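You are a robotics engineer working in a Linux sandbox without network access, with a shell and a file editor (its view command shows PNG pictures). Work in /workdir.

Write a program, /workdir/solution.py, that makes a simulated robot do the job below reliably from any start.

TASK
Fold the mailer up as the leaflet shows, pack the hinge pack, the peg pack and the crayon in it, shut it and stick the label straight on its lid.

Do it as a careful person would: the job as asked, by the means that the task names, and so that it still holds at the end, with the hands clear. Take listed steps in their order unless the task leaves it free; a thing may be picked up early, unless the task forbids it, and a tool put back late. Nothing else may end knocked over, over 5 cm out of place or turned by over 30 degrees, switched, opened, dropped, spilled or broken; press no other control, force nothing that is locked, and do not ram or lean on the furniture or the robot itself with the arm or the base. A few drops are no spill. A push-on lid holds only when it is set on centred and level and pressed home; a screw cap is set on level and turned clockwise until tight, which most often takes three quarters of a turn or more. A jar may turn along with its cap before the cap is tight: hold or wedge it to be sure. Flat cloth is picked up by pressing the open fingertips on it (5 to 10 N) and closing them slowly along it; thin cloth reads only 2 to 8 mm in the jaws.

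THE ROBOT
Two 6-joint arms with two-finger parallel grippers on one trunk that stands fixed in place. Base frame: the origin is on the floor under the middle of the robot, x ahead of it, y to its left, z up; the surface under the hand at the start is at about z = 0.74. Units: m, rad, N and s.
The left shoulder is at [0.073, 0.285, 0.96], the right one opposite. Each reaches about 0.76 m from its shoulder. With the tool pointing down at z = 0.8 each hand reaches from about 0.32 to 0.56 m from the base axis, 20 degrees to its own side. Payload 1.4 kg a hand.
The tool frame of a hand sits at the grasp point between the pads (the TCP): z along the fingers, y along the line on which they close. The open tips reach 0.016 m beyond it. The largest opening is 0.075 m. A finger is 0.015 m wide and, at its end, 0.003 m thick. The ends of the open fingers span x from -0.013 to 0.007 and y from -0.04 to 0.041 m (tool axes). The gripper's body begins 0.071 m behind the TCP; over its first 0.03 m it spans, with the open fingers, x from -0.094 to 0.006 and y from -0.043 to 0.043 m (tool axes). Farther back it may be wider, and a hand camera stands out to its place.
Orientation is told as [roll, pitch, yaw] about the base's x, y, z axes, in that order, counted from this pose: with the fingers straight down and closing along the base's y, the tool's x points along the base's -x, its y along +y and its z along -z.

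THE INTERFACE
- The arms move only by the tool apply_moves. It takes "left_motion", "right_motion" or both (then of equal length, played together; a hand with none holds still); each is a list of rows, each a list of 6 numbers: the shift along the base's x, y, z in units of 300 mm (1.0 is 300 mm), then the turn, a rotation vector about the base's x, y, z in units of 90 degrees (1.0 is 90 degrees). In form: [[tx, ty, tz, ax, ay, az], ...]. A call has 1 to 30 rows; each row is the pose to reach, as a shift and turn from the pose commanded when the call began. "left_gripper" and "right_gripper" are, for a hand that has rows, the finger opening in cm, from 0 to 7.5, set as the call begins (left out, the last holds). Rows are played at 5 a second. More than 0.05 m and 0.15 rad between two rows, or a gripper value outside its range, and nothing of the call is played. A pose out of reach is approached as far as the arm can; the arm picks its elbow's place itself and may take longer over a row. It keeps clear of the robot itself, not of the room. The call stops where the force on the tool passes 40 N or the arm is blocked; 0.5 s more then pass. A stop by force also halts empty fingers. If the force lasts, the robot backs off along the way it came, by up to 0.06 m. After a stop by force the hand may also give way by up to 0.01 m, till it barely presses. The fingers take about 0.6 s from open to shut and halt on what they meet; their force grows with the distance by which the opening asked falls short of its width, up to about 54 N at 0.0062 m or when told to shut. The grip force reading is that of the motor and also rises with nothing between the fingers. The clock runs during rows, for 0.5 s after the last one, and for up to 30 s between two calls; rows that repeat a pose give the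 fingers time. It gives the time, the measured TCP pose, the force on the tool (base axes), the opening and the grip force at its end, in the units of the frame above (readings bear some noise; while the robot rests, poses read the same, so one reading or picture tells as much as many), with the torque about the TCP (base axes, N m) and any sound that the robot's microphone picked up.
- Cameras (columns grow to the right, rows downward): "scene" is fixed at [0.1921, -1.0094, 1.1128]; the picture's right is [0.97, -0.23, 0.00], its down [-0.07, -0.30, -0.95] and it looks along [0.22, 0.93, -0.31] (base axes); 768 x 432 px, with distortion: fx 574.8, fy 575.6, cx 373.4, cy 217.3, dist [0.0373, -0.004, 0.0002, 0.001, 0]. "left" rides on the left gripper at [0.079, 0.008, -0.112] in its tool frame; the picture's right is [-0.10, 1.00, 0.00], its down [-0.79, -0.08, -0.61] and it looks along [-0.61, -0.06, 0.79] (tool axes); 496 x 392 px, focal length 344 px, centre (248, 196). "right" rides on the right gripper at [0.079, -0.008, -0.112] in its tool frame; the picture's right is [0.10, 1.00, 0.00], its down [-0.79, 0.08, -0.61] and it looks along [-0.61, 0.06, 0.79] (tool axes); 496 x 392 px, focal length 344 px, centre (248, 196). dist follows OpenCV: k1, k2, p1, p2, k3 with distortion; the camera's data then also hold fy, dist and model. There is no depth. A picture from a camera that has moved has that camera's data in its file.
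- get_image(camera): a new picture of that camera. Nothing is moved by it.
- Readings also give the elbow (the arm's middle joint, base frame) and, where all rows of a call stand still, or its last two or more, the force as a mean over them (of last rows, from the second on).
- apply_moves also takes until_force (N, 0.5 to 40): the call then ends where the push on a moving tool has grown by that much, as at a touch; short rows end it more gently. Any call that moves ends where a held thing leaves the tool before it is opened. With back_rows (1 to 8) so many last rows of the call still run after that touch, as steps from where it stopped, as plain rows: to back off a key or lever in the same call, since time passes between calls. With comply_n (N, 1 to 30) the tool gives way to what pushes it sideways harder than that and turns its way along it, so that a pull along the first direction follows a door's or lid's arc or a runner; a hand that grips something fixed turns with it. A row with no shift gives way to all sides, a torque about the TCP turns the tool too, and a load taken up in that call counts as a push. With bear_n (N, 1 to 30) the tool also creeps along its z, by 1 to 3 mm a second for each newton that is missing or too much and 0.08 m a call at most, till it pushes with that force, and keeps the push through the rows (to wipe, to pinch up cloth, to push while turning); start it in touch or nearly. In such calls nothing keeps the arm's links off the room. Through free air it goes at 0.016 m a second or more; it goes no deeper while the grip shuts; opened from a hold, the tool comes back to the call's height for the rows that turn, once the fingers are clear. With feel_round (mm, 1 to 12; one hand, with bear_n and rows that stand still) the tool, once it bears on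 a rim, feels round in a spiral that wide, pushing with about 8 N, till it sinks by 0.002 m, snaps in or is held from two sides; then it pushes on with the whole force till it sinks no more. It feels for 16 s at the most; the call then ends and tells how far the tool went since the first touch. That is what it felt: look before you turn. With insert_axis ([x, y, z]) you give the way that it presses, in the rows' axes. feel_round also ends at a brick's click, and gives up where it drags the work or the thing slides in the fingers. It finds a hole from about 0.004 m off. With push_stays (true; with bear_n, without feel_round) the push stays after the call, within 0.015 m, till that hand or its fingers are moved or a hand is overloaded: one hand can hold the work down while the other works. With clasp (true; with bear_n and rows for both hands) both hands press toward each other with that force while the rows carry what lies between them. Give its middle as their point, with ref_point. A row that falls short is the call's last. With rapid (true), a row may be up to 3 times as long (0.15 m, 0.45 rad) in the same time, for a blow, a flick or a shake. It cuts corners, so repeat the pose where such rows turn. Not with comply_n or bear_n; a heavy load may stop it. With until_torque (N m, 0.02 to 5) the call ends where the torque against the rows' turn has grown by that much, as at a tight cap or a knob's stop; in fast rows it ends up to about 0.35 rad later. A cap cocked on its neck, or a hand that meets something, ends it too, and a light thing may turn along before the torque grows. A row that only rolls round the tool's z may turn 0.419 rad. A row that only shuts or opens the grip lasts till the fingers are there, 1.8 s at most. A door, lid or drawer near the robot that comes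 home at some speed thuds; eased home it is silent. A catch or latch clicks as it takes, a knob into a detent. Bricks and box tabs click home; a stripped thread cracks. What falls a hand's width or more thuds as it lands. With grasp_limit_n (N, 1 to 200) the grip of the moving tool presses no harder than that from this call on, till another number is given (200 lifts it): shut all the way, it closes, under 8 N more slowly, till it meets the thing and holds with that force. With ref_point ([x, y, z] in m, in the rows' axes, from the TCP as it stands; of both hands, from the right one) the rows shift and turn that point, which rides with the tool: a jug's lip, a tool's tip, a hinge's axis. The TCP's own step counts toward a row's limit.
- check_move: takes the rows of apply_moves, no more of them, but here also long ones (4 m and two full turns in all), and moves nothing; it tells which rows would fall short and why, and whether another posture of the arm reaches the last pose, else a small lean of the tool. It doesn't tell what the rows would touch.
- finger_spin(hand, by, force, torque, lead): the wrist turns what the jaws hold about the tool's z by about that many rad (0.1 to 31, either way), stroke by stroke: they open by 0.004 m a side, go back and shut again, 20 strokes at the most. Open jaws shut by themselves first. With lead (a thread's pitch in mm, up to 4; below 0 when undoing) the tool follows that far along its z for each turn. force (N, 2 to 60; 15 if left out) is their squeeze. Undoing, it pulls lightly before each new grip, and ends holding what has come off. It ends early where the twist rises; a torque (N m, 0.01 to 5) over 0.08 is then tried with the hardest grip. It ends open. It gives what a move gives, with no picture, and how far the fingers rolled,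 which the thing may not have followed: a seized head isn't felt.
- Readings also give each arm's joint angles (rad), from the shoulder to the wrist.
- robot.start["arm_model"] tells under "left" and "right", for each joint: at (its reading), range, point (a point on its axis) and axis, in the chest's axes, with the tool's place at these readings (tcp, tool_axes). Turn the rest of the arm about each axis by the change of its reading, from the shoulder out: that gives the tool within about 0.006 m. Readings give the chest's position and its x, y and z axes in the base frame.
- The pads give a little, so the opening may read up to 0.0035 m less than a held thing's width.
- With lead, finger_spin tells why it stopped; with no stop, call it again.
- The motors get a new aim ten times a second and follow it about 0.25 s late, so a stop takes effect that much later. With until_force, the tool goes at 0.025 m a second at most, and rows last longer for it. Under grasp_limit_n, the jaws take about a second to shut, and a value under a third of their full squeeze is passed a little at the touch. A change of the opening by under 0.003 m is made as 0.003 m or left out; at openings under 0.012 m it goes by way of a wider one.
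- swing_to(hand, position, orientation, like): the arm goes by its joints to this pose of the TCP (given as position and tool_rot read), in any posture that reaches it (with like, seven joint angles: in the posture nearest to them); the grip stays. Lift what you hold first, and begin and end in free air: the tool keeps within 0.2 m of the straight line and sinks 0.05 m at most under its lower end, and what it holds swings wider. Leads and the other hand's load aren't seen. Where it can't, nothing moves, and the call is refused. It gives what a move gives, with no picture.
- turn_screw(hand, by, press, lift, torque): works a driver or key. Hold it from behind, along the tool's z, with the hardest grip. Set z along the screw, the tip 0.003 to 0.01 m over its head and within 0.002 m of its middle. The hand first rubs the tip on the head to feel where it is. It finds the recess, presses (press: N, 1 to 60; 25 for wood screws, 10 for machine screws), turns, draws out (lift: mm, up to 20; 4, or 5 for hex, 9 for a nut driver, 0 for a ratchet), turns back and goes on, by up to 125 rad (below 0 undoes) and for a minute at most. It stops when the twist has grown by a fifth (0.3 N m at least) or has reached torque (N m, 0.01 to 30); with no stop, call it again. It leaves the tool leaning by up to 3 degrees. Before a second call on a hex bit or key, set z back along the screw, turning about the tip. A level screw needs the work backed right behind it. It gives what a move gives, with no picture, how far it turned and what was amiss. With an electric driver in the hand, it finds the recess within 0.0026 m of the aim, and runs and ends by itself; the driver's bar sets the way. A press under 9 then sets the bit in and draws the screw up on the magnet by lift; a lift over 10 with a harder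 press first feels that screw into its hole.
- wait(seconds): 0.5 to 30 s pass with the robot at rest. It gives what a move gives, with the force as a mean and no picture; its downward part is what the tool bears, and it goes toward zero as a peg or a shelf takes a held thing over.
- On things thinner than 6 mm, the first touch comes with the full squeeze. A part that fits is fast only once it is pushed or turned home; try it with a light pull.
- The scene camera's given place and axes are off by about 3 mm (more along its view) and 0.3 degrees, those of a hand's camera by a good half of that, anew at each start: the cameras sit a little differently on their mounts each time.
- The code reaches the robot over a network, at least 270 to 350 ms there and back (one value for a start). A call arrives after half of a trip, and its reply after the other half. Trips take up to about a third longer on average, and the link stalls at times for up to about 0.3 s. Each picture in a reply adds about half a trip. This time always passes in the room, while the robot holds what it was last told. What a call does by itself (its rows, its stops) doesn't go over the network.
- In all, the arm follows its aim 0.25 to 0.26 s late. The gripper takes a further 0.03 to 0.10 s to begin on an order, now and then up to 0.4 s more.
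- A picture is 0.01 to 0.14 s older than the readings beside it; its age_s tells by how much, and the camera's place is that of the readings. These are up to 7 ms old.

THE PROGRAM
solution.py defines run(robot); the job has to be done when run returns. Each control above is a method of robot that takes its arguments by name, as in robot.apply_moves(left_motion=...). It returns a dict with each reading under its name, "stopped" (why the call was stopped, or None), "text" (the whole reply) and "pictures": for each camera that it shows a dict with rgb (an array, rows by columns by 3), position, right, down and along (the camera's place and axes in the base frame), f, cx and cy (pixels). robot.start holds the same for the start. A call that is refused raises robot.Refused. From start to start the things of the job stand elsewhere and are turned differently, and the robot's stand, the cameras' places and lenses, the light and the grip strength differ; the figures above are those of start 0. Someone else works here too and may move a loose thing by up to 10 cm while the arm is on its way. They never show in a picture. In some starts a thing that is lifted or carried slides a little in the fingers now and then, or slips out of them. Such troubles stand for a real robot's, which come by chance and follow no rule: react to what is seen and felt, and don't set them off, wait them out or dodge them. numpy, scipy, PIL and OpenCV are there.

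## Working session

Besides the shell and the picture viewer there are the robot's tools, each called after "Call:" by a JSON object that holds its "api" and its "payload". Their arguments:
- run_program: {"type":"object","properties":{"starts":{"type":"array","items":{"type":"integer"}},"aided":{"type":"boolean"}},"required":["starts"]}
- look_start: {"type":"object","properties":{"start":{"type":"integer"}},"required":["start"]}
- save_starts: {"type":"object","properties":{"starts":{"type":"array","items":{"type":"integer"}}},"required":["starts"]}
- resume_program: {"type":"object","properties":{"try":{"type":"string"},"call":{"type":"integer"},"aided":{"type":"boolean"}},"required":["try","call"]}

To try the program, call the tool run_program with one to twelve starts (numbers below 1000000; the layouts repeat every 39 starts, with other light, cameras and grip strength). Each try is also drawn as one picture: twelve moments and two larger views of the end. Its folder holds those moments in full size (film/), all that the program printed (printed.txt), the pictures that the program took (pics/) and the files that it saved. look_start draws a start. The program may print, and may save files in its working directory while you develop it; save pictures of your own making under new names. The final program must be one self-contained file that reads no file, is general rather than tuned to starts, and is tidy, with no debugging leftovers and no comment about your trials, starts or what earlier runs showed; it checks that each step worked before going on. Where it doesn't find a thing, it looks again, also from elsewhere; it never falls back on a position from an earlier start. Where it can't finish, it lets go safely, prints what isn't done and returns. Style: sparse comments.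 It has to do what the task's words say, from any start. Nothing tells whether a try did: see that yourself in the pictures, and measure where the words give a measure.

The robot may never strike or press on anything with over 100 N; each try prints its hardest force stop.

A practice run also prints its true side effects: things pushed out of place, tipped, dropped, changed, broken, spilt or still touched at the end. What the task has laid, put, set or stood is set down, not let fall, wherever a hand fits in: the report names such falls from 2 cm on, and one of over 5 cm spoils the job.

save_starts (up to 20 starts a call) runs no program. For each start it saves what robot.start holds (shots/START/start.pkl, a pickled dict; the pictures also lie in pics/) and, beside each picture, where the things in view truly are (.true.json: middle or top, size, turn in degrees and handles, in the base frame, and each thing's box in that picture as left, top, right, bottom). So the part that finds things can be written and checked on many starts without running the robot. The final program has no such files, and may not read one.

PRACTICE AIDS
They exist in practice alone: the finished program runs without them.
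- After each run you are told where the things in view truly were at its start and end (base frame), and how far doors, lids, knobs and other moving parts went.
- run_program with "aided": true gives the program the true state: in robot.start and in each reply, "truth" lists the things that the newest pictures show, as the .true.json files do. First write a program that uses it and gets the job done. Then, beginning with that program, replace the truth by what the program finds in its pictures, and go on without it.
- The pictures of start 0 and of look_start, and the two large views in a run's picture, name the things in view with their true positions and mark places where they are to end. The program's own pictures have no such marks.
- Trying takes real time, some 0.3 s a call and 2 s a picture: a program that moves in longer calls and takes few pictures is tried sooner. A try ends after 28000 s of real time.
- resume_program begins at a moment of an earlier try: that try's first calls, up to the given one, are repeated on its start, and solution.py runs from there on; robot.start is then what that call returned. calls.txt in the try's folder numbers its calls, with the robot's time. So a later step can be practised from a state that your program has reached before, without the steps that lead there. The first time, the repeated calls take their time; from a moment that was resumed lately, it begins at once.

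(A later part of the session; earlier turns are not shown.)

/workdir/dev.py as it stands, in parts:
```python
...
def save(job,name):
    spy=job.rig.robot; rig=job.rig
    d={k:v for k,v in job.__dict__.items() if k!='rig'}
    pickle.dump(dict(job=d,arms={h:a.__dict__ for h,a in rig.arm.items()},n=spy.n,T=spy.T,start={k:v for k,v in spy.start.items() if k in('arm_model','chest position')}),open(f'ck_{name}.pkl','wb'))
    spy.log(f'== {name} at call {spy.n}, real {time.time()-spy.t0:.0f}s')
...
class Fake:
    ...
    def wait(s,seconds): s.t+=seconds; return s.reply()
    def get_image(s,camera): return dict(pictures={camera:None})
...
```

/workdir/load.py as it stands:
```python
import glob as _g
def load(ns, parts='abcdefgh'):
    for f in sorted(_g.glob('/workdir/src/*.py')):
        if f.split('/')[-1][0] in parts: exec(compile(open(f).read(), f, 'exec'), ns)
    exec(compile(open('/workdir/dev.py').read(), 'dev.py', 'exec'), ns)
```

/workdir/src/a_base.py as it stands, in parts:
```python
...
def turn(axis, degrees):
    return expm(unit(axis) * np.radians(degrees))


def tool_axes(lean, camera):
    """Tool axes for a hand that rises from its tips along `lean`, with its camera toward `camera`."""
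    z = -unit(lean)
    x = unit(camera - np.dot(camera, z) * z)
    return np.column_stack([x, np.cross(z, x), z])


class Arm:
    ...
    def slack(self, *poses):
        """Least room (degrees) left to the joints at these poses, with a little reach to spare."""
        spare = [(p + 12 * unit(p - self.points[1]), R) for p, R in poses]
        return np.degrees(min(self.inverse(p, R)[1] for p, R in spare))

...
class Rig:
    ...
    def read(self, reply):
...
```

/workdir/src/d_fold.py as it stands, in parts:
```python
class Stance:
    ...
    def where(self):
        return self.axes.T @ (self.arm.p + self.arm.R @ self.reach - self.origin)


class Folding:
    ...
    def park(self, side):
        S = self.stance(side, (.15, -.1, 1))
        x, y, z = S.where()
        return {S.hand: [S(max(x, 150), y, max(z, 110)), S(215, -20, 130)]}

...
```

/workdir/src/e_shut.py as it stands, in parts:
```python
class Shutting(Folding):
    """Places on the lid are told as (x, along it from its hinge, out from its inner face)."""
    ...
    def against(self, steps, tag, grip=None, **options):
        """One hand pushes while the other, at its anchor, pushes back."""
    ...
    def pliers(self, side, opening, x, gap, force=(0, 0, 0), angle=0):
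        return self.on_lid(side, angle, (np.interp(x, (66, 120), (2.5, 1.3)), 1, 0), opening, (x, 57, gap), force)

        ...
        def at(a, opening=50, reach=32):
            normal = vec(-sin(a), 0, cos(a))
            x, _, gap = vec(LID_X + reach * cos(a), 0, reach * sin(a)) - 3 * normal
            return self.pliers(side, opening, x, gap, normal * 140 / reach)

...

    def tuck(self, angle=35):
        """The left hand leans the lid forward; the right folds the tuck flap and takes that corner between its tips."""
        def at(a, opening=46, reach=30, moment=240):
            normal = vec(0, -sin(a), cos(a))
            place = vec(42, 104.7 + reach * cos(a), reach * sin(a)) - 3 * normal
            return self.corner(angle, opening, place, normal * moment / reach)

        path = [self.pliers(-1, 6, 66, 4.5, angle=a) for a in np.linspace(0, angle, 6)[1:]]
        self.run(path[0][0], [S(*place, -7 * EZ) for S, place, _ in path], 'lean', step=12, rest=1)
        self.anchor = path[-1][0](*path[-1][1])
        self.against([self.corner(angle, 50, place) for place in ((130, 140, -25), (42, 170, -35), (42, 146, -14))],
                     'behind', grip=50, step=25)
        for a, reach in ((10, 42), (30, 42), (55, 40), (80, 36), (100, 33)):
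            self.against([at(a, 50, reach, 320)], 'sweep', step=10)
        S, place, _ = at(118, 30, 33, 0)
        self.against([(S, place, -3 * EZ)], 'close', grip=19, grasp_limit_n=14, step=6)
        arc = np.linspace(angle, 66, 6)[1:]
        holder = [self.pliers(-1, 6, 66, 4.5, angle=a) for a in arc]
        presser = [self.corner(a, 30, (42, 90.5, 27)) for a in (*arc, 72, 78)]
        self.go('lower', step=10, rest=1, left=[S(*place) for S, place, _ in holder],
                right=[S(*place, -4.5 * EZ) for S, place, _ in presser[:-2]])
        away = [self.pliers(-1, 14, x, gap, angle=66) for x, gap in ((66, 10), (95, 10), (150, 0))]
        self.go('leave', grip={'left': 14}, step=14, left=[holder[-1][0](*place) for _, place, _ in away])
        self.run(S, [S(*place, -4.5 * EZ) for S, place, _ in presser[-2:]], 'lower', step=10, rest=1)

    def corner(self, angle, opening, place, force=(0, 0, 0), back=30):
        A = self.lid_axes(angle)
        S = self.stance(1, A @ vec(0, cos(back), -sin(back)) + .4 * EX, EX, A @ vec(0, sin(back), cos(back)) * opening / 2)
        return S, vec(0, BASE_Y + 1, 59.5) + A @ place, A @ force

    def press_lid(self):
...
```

```bash
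cd /workdir; python - <<'E'
s=open('src/e_shut.py').read()
s=s.replace("(x, 57, gap), force)","(x, 50, gap), force)")
a=s.index("        S, place, _ = at(118"); b=s.index("    def corner(")
s=s[:a]+'''        S, place, _ = at(118, 32, 35, 0)
        self.against([(S, place, -3 * EZ)], 'close', grip=14, grasp_limit_n=14, step=6)

        def presser(*angles):
            return [S(*place, -4.5 * EZ) for S, place, _ in (self.corner(a, 32, (42, 89, 29)) for a in angles)]

        holder = [self.pliers(-1, 6, 66, 4.5, angle=a) for a in (43, 51)]
        self.go('lower', step=10, left=[S(*place) for S, place, _ in holder], right=presser(43, 51))
        away = [self.pliers(-1, 16, x, gap, angle=a)[1] for x, gap, a in ((70, 10, 52), (88, 10, 57), (108, 10, 63), (130, 5, 63), (155, 0, 60))]
        self.go('leave', grip={'left': 16}, step=14, rest=1, left=[holder[-1][0](*place) for place in away],
                right=presser(52, 58, 65, 71, 74))

'''+s[b:]
s=s.replace("def tuck(self, angle=35)","def tuck(self, angle=35)")
open('src/e_shut.py','w').write(s)
E
cat > exp.py <<'E'
class Exp(Shutting): pass
RESUME=('044_start25','pliers')
def script(j):
    r=j.rig.robot
    j.tuck(); save(j,'corner')
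    j.press_lid()
    j.go('park',**j.park(-1),**j.park(1)); j.rig.wait(10); r.get_image(camera='scene'); save(j,'shut')
E
```

```text
(no output)
```

Call:
{"api": "resume_program", "payload": {"try": "044_start25", "call": 216, "aided": true}}

```text
start 25: the program ran to its end; ended at 543 s after 23 calls; force stops 0; side effects: none; picture: runs/046_start25/film.png
truly, at the start (base frame, m): mailer middle [0.401, -0.025, 0.741], turned -102.0 degrees; hinge pack middle [0.4, 0.317, 0.75], turned -66.0 degrees; mailer inside top [0.405, -0.026, 0.743], turned -102.0 degrees; peg pack middle [0.509, 0.283, 0.749], turned 38.0 degrees; crayon middle [0.332, -0.349, 0.749], turned -53.0 degrees; label middle [0.552, -0.335, 0.815], turned -100.0 degrees; mailer right wall top middle [0.368, -0.182, 0.741], turned to 0.0 degrees (shut 90.0, open 0.0); mailer right inner wall middle [0.361, -0.213, 0.741], turned to 0.0 degrees (shut 90.0, open 0.0); mailer left front ear middle [0.346, 0.108, 0.741], turned to -0.0 degrees (shut 90.0, open 0.0); mailer right outer wall middle [0.375, -0.15, 0.741], turned to -0.0 degrees (shut 90.0, open 0.0); mailer right back ear middle [0.456, -0.158, 0.741], turned to 0.0 degrees (shut 90.0, open 0.0); mailer right front ear middle [0.297, -0.124, 0.741], turned to -0.0 degrees (shut 90.0, open 0.0); mailer left outer wall middle [0.428, 0.099, 0.741], turned to -0.0 degrees (shut 90.0, open 0.0); mailer left wall top middle [0.435, 0.131, 0.741], turned to 0.0 degrees (shut 90.0, open 0.0); mailer front wall middle [0.32, -0.008, 0.741], turned to 0.0 degrees (shut 90.0, open 0.0); mailer left inner wall middle [0.441, 0.162, 0.741], turned to 0.0 degrees (shut 90.0, open 0.0)
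truly, at the end (base frame, m): label middle [0.552, -0.335, 0.815], turned -100.0 degrees; mailer left wall top middle [0.41, 0.109, 0.799], turned to 93.5 degrees (shut 90.0, open 0.0); mailer right wall top middle [0.399, -0.081, 0.799], turned to 91.9 degrees (shut 90.0, open 0.0); mailer left outer wall middle [0.41, 0.113, 0.771], turned to 89.5 degrees (shut 90.0, open 0.0); mailer right front ear middle [0.369, -0.079, 0.769], turned to 89.5 degrees (shut 90.0, open 0.0); mailer right outer wall middle [0.399, -0.084, 0.771], turned to 89.5 degrees (shut 90.0, open 0.0); mailer left inner wall middle [0.409, 0.106, 0.771], turned to 85.8 degrees (shut 90.0, open 0.0); mailer left lid wing middle [0.41, 0.096, 0.777], turned to 103.3 degrees (shut 90.0, open 0.0); mailer right inner wall middle [0.4, -0.077, 0.771], turned to 87.4 degrees (shut 90.0, open 0.0); mailer right lid wing middle [0.401, -0.068, 0.776], turned to 102.9 degrees (shut 90.0, open 0.0); mailer lid middle [0.405, 0.014, 0.797], turned to 91.5 degrees (shut 90.0, open 0.0); mailer front wall middle [0.35, 0.017, 0.77], turned to 89.3 degrees (shut 90.0, open 0.0); mailer tuck flap middle [0.353, 0.017, 0.769], turned to 88.0 degrees (shut 90.0, open 0.0); mailer back wall middle [0.458, 0.012, 0.771], turned to 91.0 degrees (shut 90.0, open 0.0); label feeder middle [0.59, -0.342, 0.777], turned -100.0 degrees
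truly, parts that move: mailer right wall top turns from 90 (shut) to 0 (open) degrees: 0 at the start, 0 to 91.9 on the way, 91.9 at the end; mailer right inner wall turns from 90 (shut) to 0 (open) degrees: 0 at the start, 0 to 87.4 on the way, 87.4 at the end; mailer left front ear turns from 90 (shut) to 0 (open) degrees: -0 at the start, -0 to 89.5 on the way, 89.5 at the end; mailer right outer wall turns from 90 (shut) to 0 (open) degrees: -0 at the start, -0 to 89.5 on the way, 89.5 at the end; mailer right back ear turns from 90 (shut) to 0 (open) degrees: 0 at the start, 0 to 0 on the way, 0 at the end; mailer right front ear turns from 90 (shut) to 0 (open) degrees: -0 at the start, -0 to 89.5 on the way, 89.5 at the end; mailer left outer wall turns from 90 (shut) to 0 (open) degrees: -0 at the start, -0 to 89.5 on the way, 89.5 at the end; mailer left wall top turns from 90 (shut) to 0 (open) degrees: 0 at the start, 0 to 93.5 on the way, 93.5 at the end
```

```bash
cd /workdir; ./lg 046 6 240
```

```text
/workdir/runs/046_start25
222 sweep t502 L(-67,23,96) d(-18,12,-21) F(-1,3,-0) g5 R(47,-16,131) d(-9,-12,15) F(1,-4,5) g50  M399,15,-95t1 F=90 wL=172 B=91 L=33 wR=103 T=78
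223 sweep t503 L(-61,18,99) d(-18,22,-11) F(-1,4,0) g5 R(53,-1,117) d(1,-26,1) F(0,-2,2) g50  M397,8,-92t2 F?=90 wL=172 B=91 L=31 wR=103 T=109
224 close t506 L(-67,20,94) d(-1,-6,-6) F(-1,-1,-0) g6 R(48,-4,118) d(-0,9,11) F(2,-1,4) g32  M395,11,-92 F?=90 wL=172 B=91 L=34 wR=103 T=116
225 lower t507 L(-67,12,81) d(-1,-3,-8) F(-1,0,1) g6 R(47,-15,99) d(-8,12,17) F(3,-0,4) g28  M397,14,-92 F=90 wL=172 B?=91 L=50 wR=103 T=116
226 leave t510 L(-138,11,82) d(17,-3,-5) F(1,1,-2) g16 R(47,-31,63) d(-9,5,15) F(-1,1,1) g15 LEFT left hand out of reach, approached as far as the arm can: row 9 (row 9: joint 6 at its end (1 is at the shoulder); short by 0.015 m and 0.017 
227  t511 L(-140,11,81) d(15,-3,-6) F(0,-2,0) g16 R(46,-31,63) d(-9,6,15) F(-0,1,1) g15  left hand out of reach, approached as far as the arm can: row 1 (row 1: joint 6 at its end (1 is at the shoulder); short by 0.007 m and 0.0 rad) M405,1
== corner at call 227, real 64s
228 open t513 R(54,-45,58) d(3,2,-5) F(-0,-0,0) g44  M404,14,-93 F=89 wL=103 B?=91 L=81 wR=103 T=98
229 open t514 R(56,-54,56) d(2,5,1) F(0,1,1) g58  M404,14,-93 F=89 wL=103 B?=91 L=83 wR=103 T=96
230 press t516 R(56,-56,49) d(-1,8,3) F(-0,1,1) g58  M404,14,-93 F=89 wL=103 B?=91 L=88 wR=103 T=92
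231 press t518 R(57,-57,43) d(-4,11,7) F(1,-0,5) g58  M404,14,-93 F=89 wL=103 B?=91 L=91 wR=103 T=88
232 press t519 R(58,-57,42) d(-17,22,21) F(3,-2,12) g58  M404,14,-93 F=89 wL=103 B?=91 L=92 wR=103 T=88
233 press t521 R(59,-56,41) d(-36,40,37) F(3,-4,20) g58  M404,14,-93 F=89 wL=103 B?=91 L=92 wR=103 T=88
234 ease t524 R(49,-54,45) d(7,-3,-9) F(-0,-0,0) g58  M404,14,-93 F=89 wL=103 B?=91 L=92 wR=103 T=88
235 ease t525 R(49,-54,51) d(7,-4,-10) F(-1,-0,-0) g58  M404,14,-93 F=89 wL=103 B?=91 L=92 wR=103 T=88
236 ease t527 R(49,-43,82) d(7,-3,-10) F(1,-1,-0) g58  M404,14,-93 F=89 wL=103 B?=91 L=92 wR=103 T=88
237 park t532 L(-216,-17,131) d(-1,3,1) F(-0,1,-1) g16 R(221,-24,121) d(6,-4,-9) F(-1,2,-0) g58  M404,14,-93 F=89 wL=103 B?=91 L=92 wR=103 T=88
238  t543  M404,14,-93 F=89 wL=103 B?=91 L=92 wR=103 T=88
239 img scene M404,14,-93 F=89 wL=103 B?=91 L=92 wR=103 T=88
== shut at call 239, real 107s
```

```bash
cd /workdir; python - <<'E'
import pickle,json,glob
c=pickle.load(open('runs/046_start25/ck_shut.pkl','rb'))
for k in c['T']:
    if 'label' in k or k in('mailer','mailer lid','mailer inside') or 'mailer' not in k: print(json.dumps(c['T'][k]))
names=set()
for s in range(39):
    for f in glob.glob(f'shots/{s}/pics/*.true.json'):
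        t=json.load(open(f)); t=t['things'] if isinstance(t,dict) else t
        for x in t: names.add(x['name'])
print(sorted(n for n in names if not n.startswith('mailer')))
E
cat mont.py crop.py; ls runs/046_start25/pics runs/046_start25/film
```

```text
{"name": "mailer", "centre": [0.404, 0.014, 0.741], "size": [0.196, 0.108, 0.003], "yaw": -93.0, "tilt": 0, "foot_top_z": [0.74, 0.743]}
{"name": "hinge pack", "centre": [0.401, 0.051, 0.753], "size": [0.075, 0.045, 0.02], "yaw": -2.0, "tilt": 0, "foot_top_z": [0.743, 0.763]}
{"name": "mailer inside", "top": [0.401, 0.01, 0.743], "size": [0.152, 0.081], "yaw": -98.0}
{"name": "peg pack", "centre": [0.39, -0.008, 0.752], "size": [0.055, 0.035, 0.018], "yaw": -3.0, "tilt": 0, "foot_top_z": [0.743, 0.761]}
{"name": "crayon", "centre": [0.39, -0.043, 0.752], "size": [0.08, 0.019, 0.019], "yaw": -2.0, "tilt": 0, "foot_top_z": [0.743, 0.762]}
{"name": "label", "centre": [0.552, -0.335, 0.815], "size": [0.06, 0.09, 0.0], "yaw": -100.0, "tilt": 0, "foot_top_z": [0.814, 0.816]}
{"name": "mailer lid", "centre": [0.405, 0.014, 0.797], "moves": "turns", "axis": [-0.05, -1.0, 0.0], "pivot": [0.457, 0.012, 0.799], "now": 91.5, "shut_open": [90.0, 0.0]}
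['crayon', 'hinge pack', 'label', 'label feeder', 'peg pack']
import sys, cv2, numpy as np
# mont.py out cols scale files...
out=sys.argv[1]; cols=int(sys.argv[2]); s=float(sys.argv[3]); ims=[]
for f in sys.argv[4:]:
    roi=None
    if ':' in f: f,r=f.split(':'); roi=list(map(int,r.split(',')))
    im=cv2.imread(f)
    if roi: im=im[roi[1]:roi[3],roi[0]:roi[2]]
    im=cv2.resize(im,None,fx=s,fy=s,interpolation=cv2.INTER_CUBIC if s>1 else cv2.INTER_AREA)
    cv2.putText(im,f.split('/')[-1][:-4],(4,14),0,.5,(0,255,255),1); ims.append(im)
H=max(i.shape[0] for i in ims); W=max(i.shape[1] for i in ims)
ims=[cv2.copyMakeBorder(i,0,H-i.shape[0],0,W-i.shape[1],0) for i in ims]
while len(ims)%cols: ims.append(np.zeros((H,W,3),np.uint8))
cv2.imwrite(out,np.vstack([np.hstack(ims[i:i+cols]) for i in range(0,len(ims),cols)]))
import sys, cv2
# crop.py in out x0 y0 x1 y1 scale
im=cv2.imread(sys.argv[1]); x0,y0,x1,y1=map(int,sys.argv[3:7]); s=float(sys.argv[7])
cv2.imwrite(sys.argv[2], cv2.resize(im[y0:y1,x0:x1],None,fx=s,fy=s,interpolation=cv2.INTER_CUBIC))
runs/046_start25/film:
00_489s.png
01_489s.png
02_516s.png
03_516s.png
04_516s.png
05_516s.png
06_543s.png
07_543s.png
08_543s.png
09_543s.png
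10_543s.png
11_543s.png

runs/046_start25/pics:
268_right.json
268_right.png
292_scene.json
292_scene.png
```

```bash
cd /workdir; cat > exp.py <<'E'
class Exp(Shutting): pass
RESUME=('046_start25','shut')
def script(j):
    r=j.rig.robot
    L=r.T['label']; c=np.array(L['centre'])*1e3; A=turn(EZ,L['yaw'])
    out=-A[:,1]*np.sign(A[0,1])
    r.log(out)
    for lean,tip in (((0,0,1),c+out*90+60*EZ),(out*1.2+EZ,c+out*110+30*EZ),(out*3+EZ+np.cross(EZ,out)*1.5,c+out*100-35*EZ+np.cross(EZ,out)*30)):
        R=tool_axes(np.array(lean,float),-out+EZ*.5 if lean[0]==0 else EZ)
        if lean[0]==0: R=tool_axes(EZ,out)
        r.log(j.rig.arm['right'].slack((tip-R@TIP,R)))
        if j.rig.arm['right'].slack((tip-R@TIP,R))>0:
            j.go('look',grip={'right':75},right=(tip-R@TIP,R),rest=1); r.get_image(camera='right')
E
python - <<'E'
import json,glob,numpy as np
for s in range(39):
    T={}
    for f in glob.glob(f'/workdir/shots/{s}/pics/*.true.json'):
        t=json.load(open(f)); t=t['things'] if isinstance(t,dict) else t
        for x in t: T[x['name']]=x
    L=T.get('label'); F=T.get('label feeder')
    if s<3: print(F)
    if L:
        c=np.array(L['centre']); d=np.array([-np.sin(np.radians(L['yaw'])),np.cos(np.radians(L['yaw']))])
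        tip=c[:2]-d*.045; v=tip-[.06,-.3]
        print(s,c,L['yaw'],'inward dir %.0f'%np.degrees(np.arctan2(d[1],d[0])),'tip radial %.2f az %.0f'%(np.linalg.norm(v),np.degrees(np.arctan2(v[1],v[0]))), (np.array(F['centre'])-c).round(3) if F else '')
E
```

```text
None
0 [ 0.534 -0.447  0.815] -121.0 inward dir -31 tip radial 0.45 az -16 
{'name': 'label feeder', 'centre': [0.442, -0.346, 0.777], 'size': [0.12, 0.118, 0.075], 'yaw': -74.0, 'tilt': 0, 'foot_top_z': [0.74, 0.815], 'box': [0, 196, 33, 265]}
1 [ 0.405 -0.357  0.815] -74.0 inward dir 16 tip radial 0.31 az -13 [ 0.037  0.011 -0.038]
None
2 [ 0.551 -0.255  0.815] -122.0 inward dir -32 tip radial 0.46 az 9 
3 [ 0.515 -0.369  0.815] -96.0 inward dir -6 tip radial 0.42 az -9 
4 [ 0.642 -0.385  0.815] -116.0 inward dir -26 tip radial 0.55 az -7 
5 [ 0.434 -0.289  0.815] -82.0 inward dir 8 tip radial 0.33 az 1 
6 [ 0.315 -0.43   0.815] -91.0 inward dir -1 tip radial 0.25 az -32 
7 [ 0.568 -0.381  0.815] -106.0 inward dir -16 tip radial 0.47 az -8 
8 [ 0.362 -0.424  0.815] -109.0 inward dir -19 tip radial 0.28 az -23 
9 [ 0.596 -0.441  0.815] -68.0 inward dir 22 tip radial 0.52 az -18 [ 0.035  0.014 -0.038]
10 [ 0.53  -0.419  0.815] -113.0 inward dir -23 tip radial 0.44 az -13 
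11 [ 0.53  -0.344  0.815] -120.0 inward dir -30 tip radial 0.43 az -3 
12 [ 0.554 -0.29   0.815] -95.0 inward dir -5 tip radial 0.45 az 2 
13 [ 0.436 -0.292  0.815] -66.0 inward dir 24 tip radial 0.34 az -2 [ 0.035  0.015 -0.038]
14 [ 0.419 -0.262  0.815] -86.0 inward dir 4 tip radial 0.32 az 6 
15 [ 0.338 -0.409  0.815] -111.0 inward dir -21 tip radial 0.25 az -21 
16 [ 0.365 -0.317  0.815] -120.0 inward dir -30 tip radial 0.27 az 1 
17 [ 0.458 -0.352  0.815] -121.0 inward dir -31 tip radial 0.36 az -5 [ 0.032 -0.02  -0.038]
18 [ 0.518 -0.46   0.815] -56.0 inward dir 34 tip radial 0.46 az -24 
19 [ 0.591 -0.207  0.815] -91.0 inward dir -1 tip radial 0.49 az 11 
20 [ 0.611 -0.29   0.815] -58.0 inward dir 32 tip radial 0.51 az -2 
21 [ 0.382 -0.409  0.815] -71.0 inward dir 19 tip radial 0.31 az -24 
22 [ 0.501 -0.175  0.815] -73.0 inward dir 17 tip radial 0.41 az 16 
23 [ 0.401 -0.376  0.815] -86.0 inward dir 4 tip radial 0.31 az -15 [ 0.038  0.003 -0.038]
24 [ 0.401 -0.418  0.815] -98.0 inward dir -8 tip radial 0.32 az -21 
25 [ 0.552 -0.335  0.815] -100.0 inward dir -10 tip radial 0.45 az -3 
26 [ 0.548 -0.534  0.815] -60.0 inward dir 30 tip radial 0.52 az -30 
27 [ 0.453 -0.376  0.815] -101.0 inward dir -11 tip radial 0.36 az -11 [ 0.037 -0.007 -0.038]
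28 [ 0.501 -0.337  0.815] -118.0 inward dir -28 tip radial 0.40 az -2 [ 0.033 -0.018 -0.038]
29 [ 0.387 -0.312  0.815] -113.0 inward dir -23 tip radial 0.29 az 1 [ 0.035 -0.015 -0.038]
30 [ 0.491 -0.447  0.815] -70.0 inward dir 20 tip radial 0.42 az -23 
31 [ 0.297 -0.285  0.815] -111.0 inward dir -21 tip radial 0.20 az 9 [ 0.035 -0.013 -0.038]
32 [ 0.411 -0.436  0.815] -66.0 inward dir 24 tip radial 0.35 az -26 
33 [ 0.401 -0.271  0.815] -112.0 inward dir -22 tip radial 0.30 az 9 [ 0.036 -0.014 -0.038]
34 [ 0.557 -0.329  0.815] -84.0 inward dir 6 tip radial 0.45 az -4 
35 [ 0.473 -0.316  0.815] -95.0 inward dir -5 tip radial 0.37 az -2 
36 [ 0.588 -0.335  0.815] -99.0 inward dir -9 tip radial 0.48 az -3 
37 [ 0.468 -0.29   0.815] -66.0 inward dir 24 tip radial 0.37 az -1 
38 [ 0.56  -0.281  0.815] -114.0 inward dir -24 tip radial 0.46 az 5 
```

Call:
{"api": "resume_program", "payload": {"try": "046_start25", "call": 239, "aided": true}}

```text
start 25: the program ran to its end; ended at 546 s after 2 calls; force stops 0; side effects: none; picture: runs/047_start25/film.png
truly, at the start (base frame, m): mailer middle [0.401, -0.025, 0.741], turned -102.0 degrees; hinge pack middle [0.4, 0.317, 0.75], turned -66.0 degrees; mailer inside top [0.405, -0.026, 0.743], turned -102.0 degrees; peg pack middle [0.509, 0.283, 0.749], turned 38.0 degrees; crayon middle [0.332, -0.349, 0.749], turned -53.0 degrees; label middle [0.552, -0.335, 0.815], turned -100.0 degrees; mailer right wall top middle [0.368, -0.182, 0.741], turned to 0.0 degrees (shut 90.0, open 0.0); mailer right inner wall middle [0.361, -0.213, 0.741], turned to 0.0 degrees (shut 90.0, open 0.0); mailer left front ear middle [0.346, 0.108, 0.741], turned to -0.0 degrees (shut 90.0, open 0.0); mailer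 right outer wall middle [0.375, -0.15, 0.741], turned to -0.0 degrees (shut 90.0, open 0.0); mailer right back ear middle [0.456, -0.158, 0.741], turned to 0.0 degrees (shut 90.0, open 0.0); mailer right front ear middle [0.297, -0.124, 0.741], turned to -0.0 degrees (shut 90.0, open 0.0); mailer left outer wall middle [0.428, 0.099, 0.741], turned to -0.0 degrees (shut 90.0, open 0.0); mailer left wall top middle [0.435, 0.131, 0.741], turned to 0.0 degrees (shut 90.0, open 0.0); mailer front wall middle [0.32, -0.008, 0.741], turned to 0.0 degrees (shut 90.0, open 0.0); mailer left inner wall middle [0.441, 0.162, 0.741], turned to 0.0 degrees (shut 90.0, open 0.0)
truly, at the end (base frame, m): label middle [0.552, -0.335, 0.815], turned -100.0 degrees; mailer left wall top middle [0.41, 0.109, 0.799], turned to 93.5 degrees (shut 90.0, open 0.0); mailer left outer wall middle [0.41, 0.113, 0.771], turned to 89.5 degrees (shut 90.0, open 0.0); mailer left inner wall middle [0.409, 0.106, 0.771], turned to 85.8 degrees (shut 90.0, open 0.0); label feeder middle [0.59, -0.342, 0.777], turned -100.0 degrees; mailer left lid wing middle [0.41, 0.096, 0.777], turned to 103.3 degrees (shut 90.0, open 0.0); mailer lid middle [0.405, 0.014, 0.797], turned to 91.5 degrees (shut 90.0, open 0.0); mailer tuck flap middle [0.353, 0.017, 0.769], turned to 88.0 degrees (shut 90.0, open 0.0); mailer front wall middle [0.35, 0.017, 0.77], turned to 89.3 degrees (shut 90.0, open 0.0); mailer back wall middle [0.458, 0.012, 0.771], turned to 91.0 degrees (shut 90.0, open 0.0); mailer right wall top middle [0.399, -0.081, 0.799], turned to 91.9 degrees (shut 90.0, open 0.0); mailer right outer wall middle [0.399, -0.084, 0.771], turned to 89.5 degrees (shut 90.0, open 0.0); mailer right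 inner wall middle [0.4, -0.077, 0.771], turned to 87.4 degrees (shut 90.0, open 0.0); mailer right lid wing middle [0.401, -0.068, 0.776], turned to 102.9 degrees (shut 90.0, open 0.0); mailer right front ear middle [0.369, -0.079, 0.769], turned to 89.5 degrees (shut 90.0, open 0.0)
truly, parts that move: mailer right wall top turns from 90 (shut) to 0 (open) degrees: 0 at the start, 0 to 91.9 on the way, 91.9 at the end; mailer right inner wall turns from 90 (shut) to 0 (open) degrees: 0 at the start, 0 to 87.4 on the way, 87.4 at the end; mailer left front ear turns from 90 (shut) to 0 (open) degrees: -0 at the start, -0 to 89.5 on the way, 89.5 at the end; mailer right outer wall turns from 90 (shut) to 0 (open) degrees: -0 at the start, -0 to 89.5 on the way, 89.5 at the end; mailer right back ear turns from 90 (shut) to 0 (open) degrees: 0 at the start, 0 to 0 on the way, 0 at the end; mailer right front ear turns from 90 (shut) to 0 (open) degrees: -0 at the start, -0 to 89.5 on the way, 89.5 at the end; mailer left outer wall turns from 90 (shut) to 0 (open) degrees: -0 at the start, -0 to 89.5 on the way, 89.5 at the end; mailer left wall top turns from 90 (shut) to 0 (open) degrees: 0 at the start, 0 to 93.5 on the way, 93.5 at the end
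```

```bash
cd /workdir; ./lg 047 1 200; python mont.py v/m.png 2 1.3 runs/047_start25/pics/*right.png
```

```text
/workdir/runs/047_start25
[-1.   0.2 -0. ]
15.059198001449355
240 look t545 R(320,115,130) d(2,-3,-5) F(-0,0,-1) g75  M404,14,-93 F=89 wL=103 B=91 L=92 wR?=103 T=88
241 img right ?M404,14,-93 F=89 wL=103 B=91 L=92 wR=103 T=88
-53.44452752754178
-47.73730447394332
```

View /workdir/v/m.png

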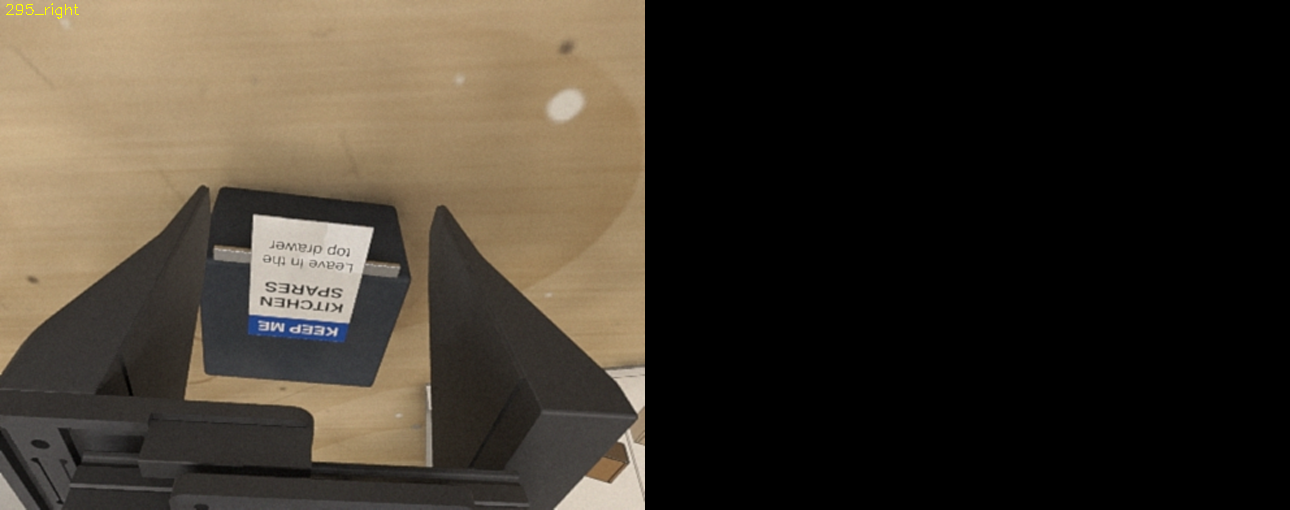

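```bash
cd /workdir; cat > /tmp/d2.py <<'E'
import sys,json; sys.path.insert(0,'/workdir')
from load import load; load(globals())
f=Fake(25,(400,10,-92)); j=Shutting(f); A=j.rig.arm['right']
def pose(c,out,a,psi,cam,back=0):
    w=np.cross(EZ,out); up=out*sin(a)+EZ*cos(a); lean=up*cos(psi)+w*sin(psi)
    n=np.cross(up,w); R=tool_axes(lean,cam*np.cross(lean,n))
    return c+out*back-R@TIP,R
opts=[(a,psi,cam) for a in (45,55,65) for psi in (-60,-30,0,30,60) for cam in(-1,1)]
box=[A.slack(pose(vec(365,0,803),-EX,*o),pose(vec(390,0,860),-EX,*o)) for o in opts]
rows=[]
for s in range(39):
    T={}
    for g in glob.glob(f'/workdir/shots/{s}/pics/*.true.json'):
        t=json.load(open(g)); t=t['things'] if isinstance(t,dict) else t
        for x in t: T[x['name']]=x
    L=T['label']; c=np.array(L['centre'])*1e3; out=-turn(EZ,L['yaw'])[:,1]; e=c+out*33
    rows.append([min(A.slack(pose(e,out,*o)),A.slack(pose(e,out,*o,25))) for o in opts])
rows=np.array(rows)
for o,b,r in zip(opts,box,rows.T): print(o,round(b),(r>3).sum(),'cam',pose(vec(0,0,0),-EX,*o)[1][:,0].round(2), np.where(r<=3)[0] if (r>3).sum()>24 else '')
best=np.minimum(rows,box).max(1); print(best.round())
print([(s,opts[np.minimum(rows[s],box).argmax()]) for s in range(39) if best[s]<20])
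E
python /tmp/d2.py; ls v | head -80
```

```text
(45, -60, -1) -57 22 cam [-0.6 -0.5  0.6] 
(45, -60, 1) -57 9 cam [ 0.6  0.5 -0.6] 
(45, -30, -1) 5 33 cam [-0.3 -0.9  0.3] [ 6 18 21 26 30 32]
(45, -30, 1) -55 23 cam [ 0.3  0.9 -0.3] 
(45, 0, -1) 49 28 cam [-0. -1.  0.] [ 1  6  8  9 15 18 20 21 26 30 32]
(45, 0, 1) -17 32 cam [0. 1. 0.] [ 2 15 16 29 31 33 38]
(45, 30, -1) 36 19 cam [ 0.3 -0.9 -0.3] 
(45, 30, 1) 1 31 cam [-0.3  0.9  0.3] [ 9 16 18 20 26 29 31 33]
(45, 60, -1) 15 13 cam [ 0.6 -0.5 -0.6] 
(45, 60, 1) 5 27 cam [-0.6  0.5  0.6] [ 1  6  9 13 18 20 21 26 30 32 34 37]
(55, -60, -1) -57 24 cam [-0.7 -0.5  0.5] 
(55, -60, 1) -57 8 cam [ 0.7  0.5 -0.5] 
(55, -30, -1) 10 33 cam [-0.4 -0.9  0.3] [ 1  6 18 21 26 32]
(55, -30, 1) -63 19 cam [ 0.4  0.9 -0.3] 
(55, 0, -1) 40 24 cam [-0. -1.  0.] 
(55, 0, 1) -15 31 cam [0. 1. 0.] [ 2  8 14 15 16 29 31 33]
(55, 30, -1) 32 18 cam [ 0.4 -0.9 -0.3] 
(55, 30, 1) 6 32 cam [-0.4  0.9  0.3] [ 9 16 18 26 29 31 33]
(55, 60, -1) 1 13 cam [ 0.7 -0.5 -0.5] 
(55, 60, 1) 3 28 cam [-0.7  0.5  0.5] [ 1  6  9 13 18 20 21 26 30 32 37]
(65, -60, -1) -57 22 cam [-0.8 -0.5  0.4] 
(65, -60, 1) -57 4 cam [ 0.8  0.5 -0.4] 
(65, -30, -1) 12 28 cam [-0.5 -0.9  0.2] [ 1  6 13 18 21 23 24 26 30 32 37]
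(65, -30, 1) -75 18 cam [ 0.5  0.9 -0.2] 
(65, 0, -1) 31 22 cam [-0. -1.  0.] 
(65, 0, 1) -9 27 cam [0. 1. 0.] [ 2  5  8 14 15 16 24 27 29 31 33 35]
(65, 30, -1) 15 16 cam [ 0.5 -0.9 -0.2] 
(65, 30, 1) 0 30 cam [-0.5  0.9  0.2] [ 9 16 17 18 26 28 29 31 33]
(65, 60, -1) -12 9 cam [ 0.8 -0.5 -0.4] 
(65, 60, 1) -6 24 cam [-0.8  0.5  0.4] 
[47.  6. 49. 30. 49. 12.  6. 40. 10. 12. 41. 49. 40.  6. 12. 10. 19. 33.  1. 44. 12.  6. 30.  6. 10. 40.  0. 17. 42. 17.  6. 12.  6. 25. 24. 21. 38. 10. 49.]
[(1, (55, 30, 1)), (5, (65, -30, -1)), (6, (55, 30, 1)), (8, (55, -30, -1)), (9, (65, -30, -1)), (13, (55, -30, -1)), (14, (65, -30, -1)), (15, (55, -30, -1)), (16, (45, 0, -1)), (18, (65, -30, -1)), (20, (65, -30, -1)), (21, (55, 30, 1)), (23, (55, 30, 1)), (24, (55, -30, -1)), (26, (65, -30, -1)), (27, (45, 0, -1)), (29, (45, 0, -1)), (30, (55, -30, -1)), (31, (65, -30, -1)), (32, (55, 30, 1)), (37, (55, -30, -1))]
a.png
b.png
c.py
d.png
exp_back.py
exp_full.py
g0.png
g1.png
g2.png
g3.png
m.png
```

```bash
cd /workdir; cat > exp.py <<'E'
class Exp(Shutting):
    def lab(self,c,out,a,psi,cam,force=None,gap=0):
        w=np.cross(EZ,out); up=out*sin(a)+EZ*cos(a); lean=up*cos(psi)+w*sin(psi)
        n=np.cross(up,w); R=tool_axes(lean,cam*np.cross(lean,n))
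        return c-R@TIP,R
RESUME=('046_start25','shut')
def script(j):
    r=j.rig.robot
    def lab():
        L=r.T['label']; r.log('   label',L['centre'],L['size'],L['yaw'],L['tilt'],L['foot_top_z'],{k:v for k,v in L.items() if k not in('name','centre','size','yaw','tilt','foot_top_z','box')})
    L=r.T['label']; c=np.array(L['centre'])*1e3; out=-turn(EZ,L['yaw'])[:,1]; e=c+out*45
    o=(out,50,0,-1); up=out*sin(50)+EZ*cos(50)
    R=tool_axes(vec(-1.0,0,1),EZ); tip=vec(560,-60,900)
    j.go('leaflet',grip={'left':75},left=(vec(430,40,930),tool_axes(vec(-.5,0,1),EX))); r.get_image(camera='left')
    j.go('back',**j.park(-1))
    j.go('near',grip={'right':30},right=[j.lab(e+out*50+EZ*60,*o),j.lab(e+out*25+EZ*12,*o)],rest=1); r.get_image(camera='right')
    j.go('in',right=j.lab(e-out*13-EZ*0,*o),step=10,rest=1); r.get_image(camera='right'); lab()
    j.go('pinch',grip={'right':0},grasp_limit_n=200,rest=2); r.get_image(camera='right'); lab()
    save(j,'pinched')
    for k in (20,45,80):
        j.go('pull',right=j.lab(e-out*13+(out*.5+EZ*.86)*k,*o),step=6,rest=1); r.get_image(camera='right'); lab()
    r.get_image(camera='scene')
    save(j,'peeled')
E
```

```text
(no output)
```

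Call:
{"api": "resume_program", "payload": {"try": "046_start25", "call": 239, "aided": true}}

```text
start 25: the program ran to its end; ended at 572 s after 16 calls; force stops 0; side effects: none; picture: runs/048_start25/film.png
truly, at the start (base frame, m): mailer middle [0.401, -0.025, 0.741], turned -102.0 degrees; hinge pack middle [0.4, 0.317, 0.75], turned -66.0 degrees; mailer inside top [0.405, -0.026, 0.743], turned -102.0 degrees; peg pack middle [0.509, 0.283, 0.749], turned 38.0 degrees; crayon middle [0.332, -0.349, 0.749], turned -53.0 degrees; label middle [0.552, -0.335, 0.815], turned -100.0 degrees; mailer right wall top middle [0.368, -0.182, 0.741], turned to 0.0 degrees (shut 90.0, open 0.0); mailer right inner wall middle [0.361, -0.213, 0.741], turned to 0.0 degrees (shut 90.0, open 0.0); mailer left front ear middle [0.346, 0.108, 0.741], turned to -0.0 degrees (shut 90.0, open 0.0); mailer right outer wall middle [0.375, -0.15, 0.741], turned to -0.0 degrees (shut 90.0, open 0.0); mailer right back ear middle [0.456, -0.158, 0.741], turned to 0.0 degrees (shut 90.0, open 0.0); mailer right front ear middle [0.297, -0.124, 0.741], turned to -0.0 degrees (shut 90.0, open 0.0); mailer left outer wall middle [0.428, 0.099, 0.741], turned to -0.0 degrees (shut 90.0, open 0.0); mailer left wall top middle [0.435, 0.131, 0.741], turned to 0.0 degrees (shut 90.0, open 0.0); mailer front wall middle [0.32, -0.008, 0.741], turned to 0.0 degrees (shut 90.0, open 0.0); mailer left inner wall middle [0.441, 0.162, 0.741], turned to 0.0 degrees (shut 90.0, open 0.0)
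truly, at the end (base frame, m): label middle [0.552, -0.335, 0.815], turned -100.0 degrees; mailer left wall top middle [0.41, 0.109, 0.799], turned to 93.5 degrees (shut 90.0, open 0.0); mailer left outer wall middle [0.41, 0.113, 0.771], turned to 89.5 degrees (shut 90.0, open 0.0); mailer left inner wall middle [0.409, 0.106, 0.771], turned to 85.8 degrees (shut 90.0, open 0.0); mailer left lid wing middle [0.41, 0.096, 0.777], turned to 103.3 degrees (shut 90.0, open 0.0); label feeder middle [0.59, -0.342, 0.777], turned -100.0 degrees; mailer lid middle [0.405, 0.014, 0.797], turned to 91.5 degrees (shut 90.0, open 0.0); mailer tuck flap middle [0.353, 0.017, 0.769], turned to 88.0 degrees (shut 90.0, open 0.0); mailer front wall middle [0.35, 0.017, 0.77], turned to 89.3 degrees (shut 90.0, open 0.0); mailer back wall middle [0.458, 0.012, 0.771], turned to 91.0 degrees (shut 90.0, open 0.0); mailer right wall top middle [0.399, -0.081, 0.799], turned to 91.9 degrees (shut 90.0, open 0.0); mailer right outer wall middle [0.399, -0.084, 0.771], turned to 89.5 degrees (shut 90.0, open 0.0); mailer right inner wall middle [0.4, -0.077, 0.771], turned to 87.4 degrees (shut 90.0, open 0.0)
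truly, parts that move: mailer right wall top turns from 90 (shut) to 0 (open) degrees: 0 at the start, 0 to 91.9 on the way, 91.9 at the end; mailer right inner wall turns from 90 (shut) to 0 (open) degrees: 0 at the start, 0 to 87.4 on the way, 87.4 at the end; mailer left front ear turns from 90 (shut) to 0 (open) degrees: -0 at the start, -0 to -0 on the way, -0 at the end; mailer right outer wall turns from 90 (shut) to 0 (open) degrees: -0 at the start, -0 to 89.5 on the way, 89.5 at the end; mailer right back ear turns from 90 (shut) to 0 (open) degrees: 0 at the start, 0 to 0 on the way, 0 at the end; mailer right front ear turns from 90 (shut) to 0 (open) degrees: -0 at the start, -0 to -0 on the way, -0 at the end; mailer left outer wall turns from 90 (shut) to 0 (open) degrees: -0 at the start, -0 to 89.5 on the way, 89.5 at the end; mailer left wall top turns from 90 (shut) to 0 (open) degrees: 0 at the start, 0 to 93.5 on the way, 93.5 at the end
```

```bash
cd /workdir; ./lg 048 1 150 | sed -E 's/\??M40.*//'; python mont.py v/m.png 3 1 runs/048_start25/pics/*_left.png runs/048_start25/pics/*right.png runs/048_start25/pics/*scene.png:272,40,768,432
```

```text
/workdir/runs/048_start25
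240 leaflet t548 L(-57,32,170) d(-23,-6,-6) F(1,1,-0) g75  left hand out of reach, approached as far as the arm can: row 20 (row 20: joint 6 at its en
241 img left 
242 back t554 L(-214,-20,130) d(1,0,0) F(-0,3,1) g75  
243 near t558 R(324,133,79) d(6,-5,-8) F(-0,-2,2) g31  
244 img right 
245 in t561 R(324,173,69) d(5,-4,-6) F(-0,-1,-0) g31  
246 img right 
   label [0.552, -0.335, 0.815] [0.06, 0.09, 0.0] -100.0 0 [0.814, 0.816] {}
247 pinch t563 R(324,173,69) d(5,-3,-6) F(0,0,0) g0  
248 img right 
   label [0.552, -0.335, 0.815] [0.06, 0.09, 0.0] -100.0 0 [0.814, 0.816] {}
== pinched at call 248, real 21s
249 pull t566 R(324,165,84) d(6,-1,-8) F(0,1,1) g0  
250 img right 
   label [0.552, -0.335, 0.815] [0.06, 0.09, 0.0] -100.0 0 [0.814, 0.816] {}
251 pull t568 R(323,154,106) d(5,-0,-8) F(-0,0,-0) g0  
252 img right 
   label [0.552, -0.335, 0.815] [0.06, 0.09, 0.0] -100.0 0 [0.814, 0.816] {}
253 pull t571 R(323,136,136) d(5,-1,-7) F(1,0,-0) g0  
254 img right 
   label [0.552, -0.335, 0.815] [0.06, 0.09, 0.0] -100.0 0 [0.814, 0.816] {}
255 img scene 
== peeled at call 255, real 30s[ WARN:0@0.075] global loadsave.cpp:275 findDecoder imread_('runs/048_start25/pics/*scene.png'): can't open/read file: check file path/integrity
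Traceback (most recent call last):
  File "/workdir/mont.py", line 8, in <module>
    if roi: im=im[roi[1]:roi[3],roi[0]:roi[2]]
               ~~^^^^^^^^^^^^^^^^^^^^^^^^^^^^^
TypeError: 'NoneType' object is not subscriptable
```

View /workdir/v/m.png

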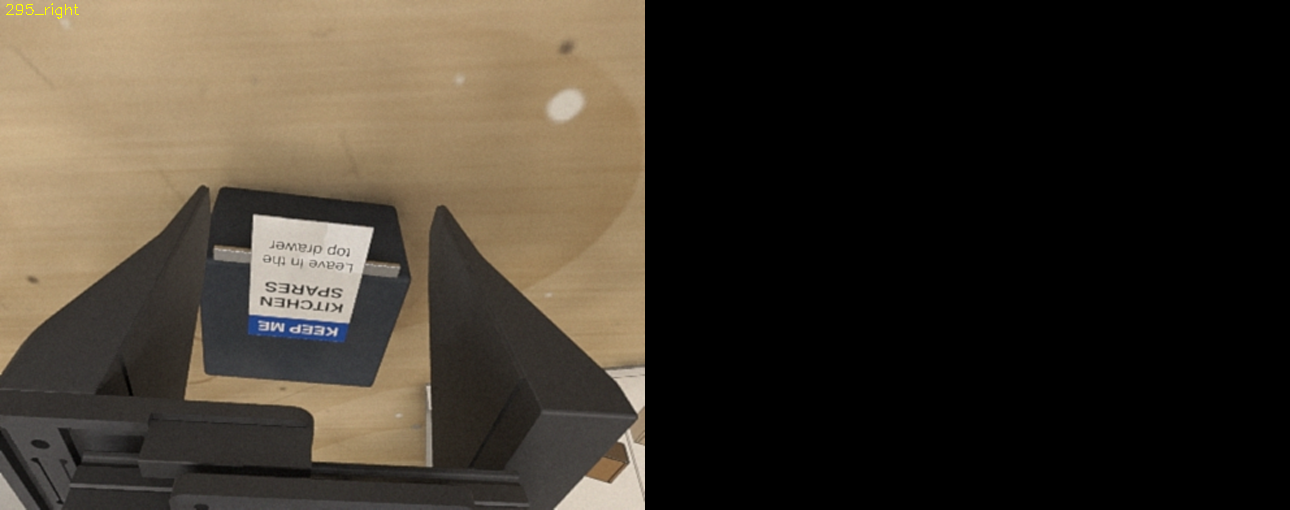

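```bash
cd /workdir; python mont.py v/m.png 3 1 runs/048_start25/pics/*_left.png runs/048_start25/pics/*right.png $(ls runs/048_start25/pics/*scene.png):272,40,768,432
```

```text
(no output)
```

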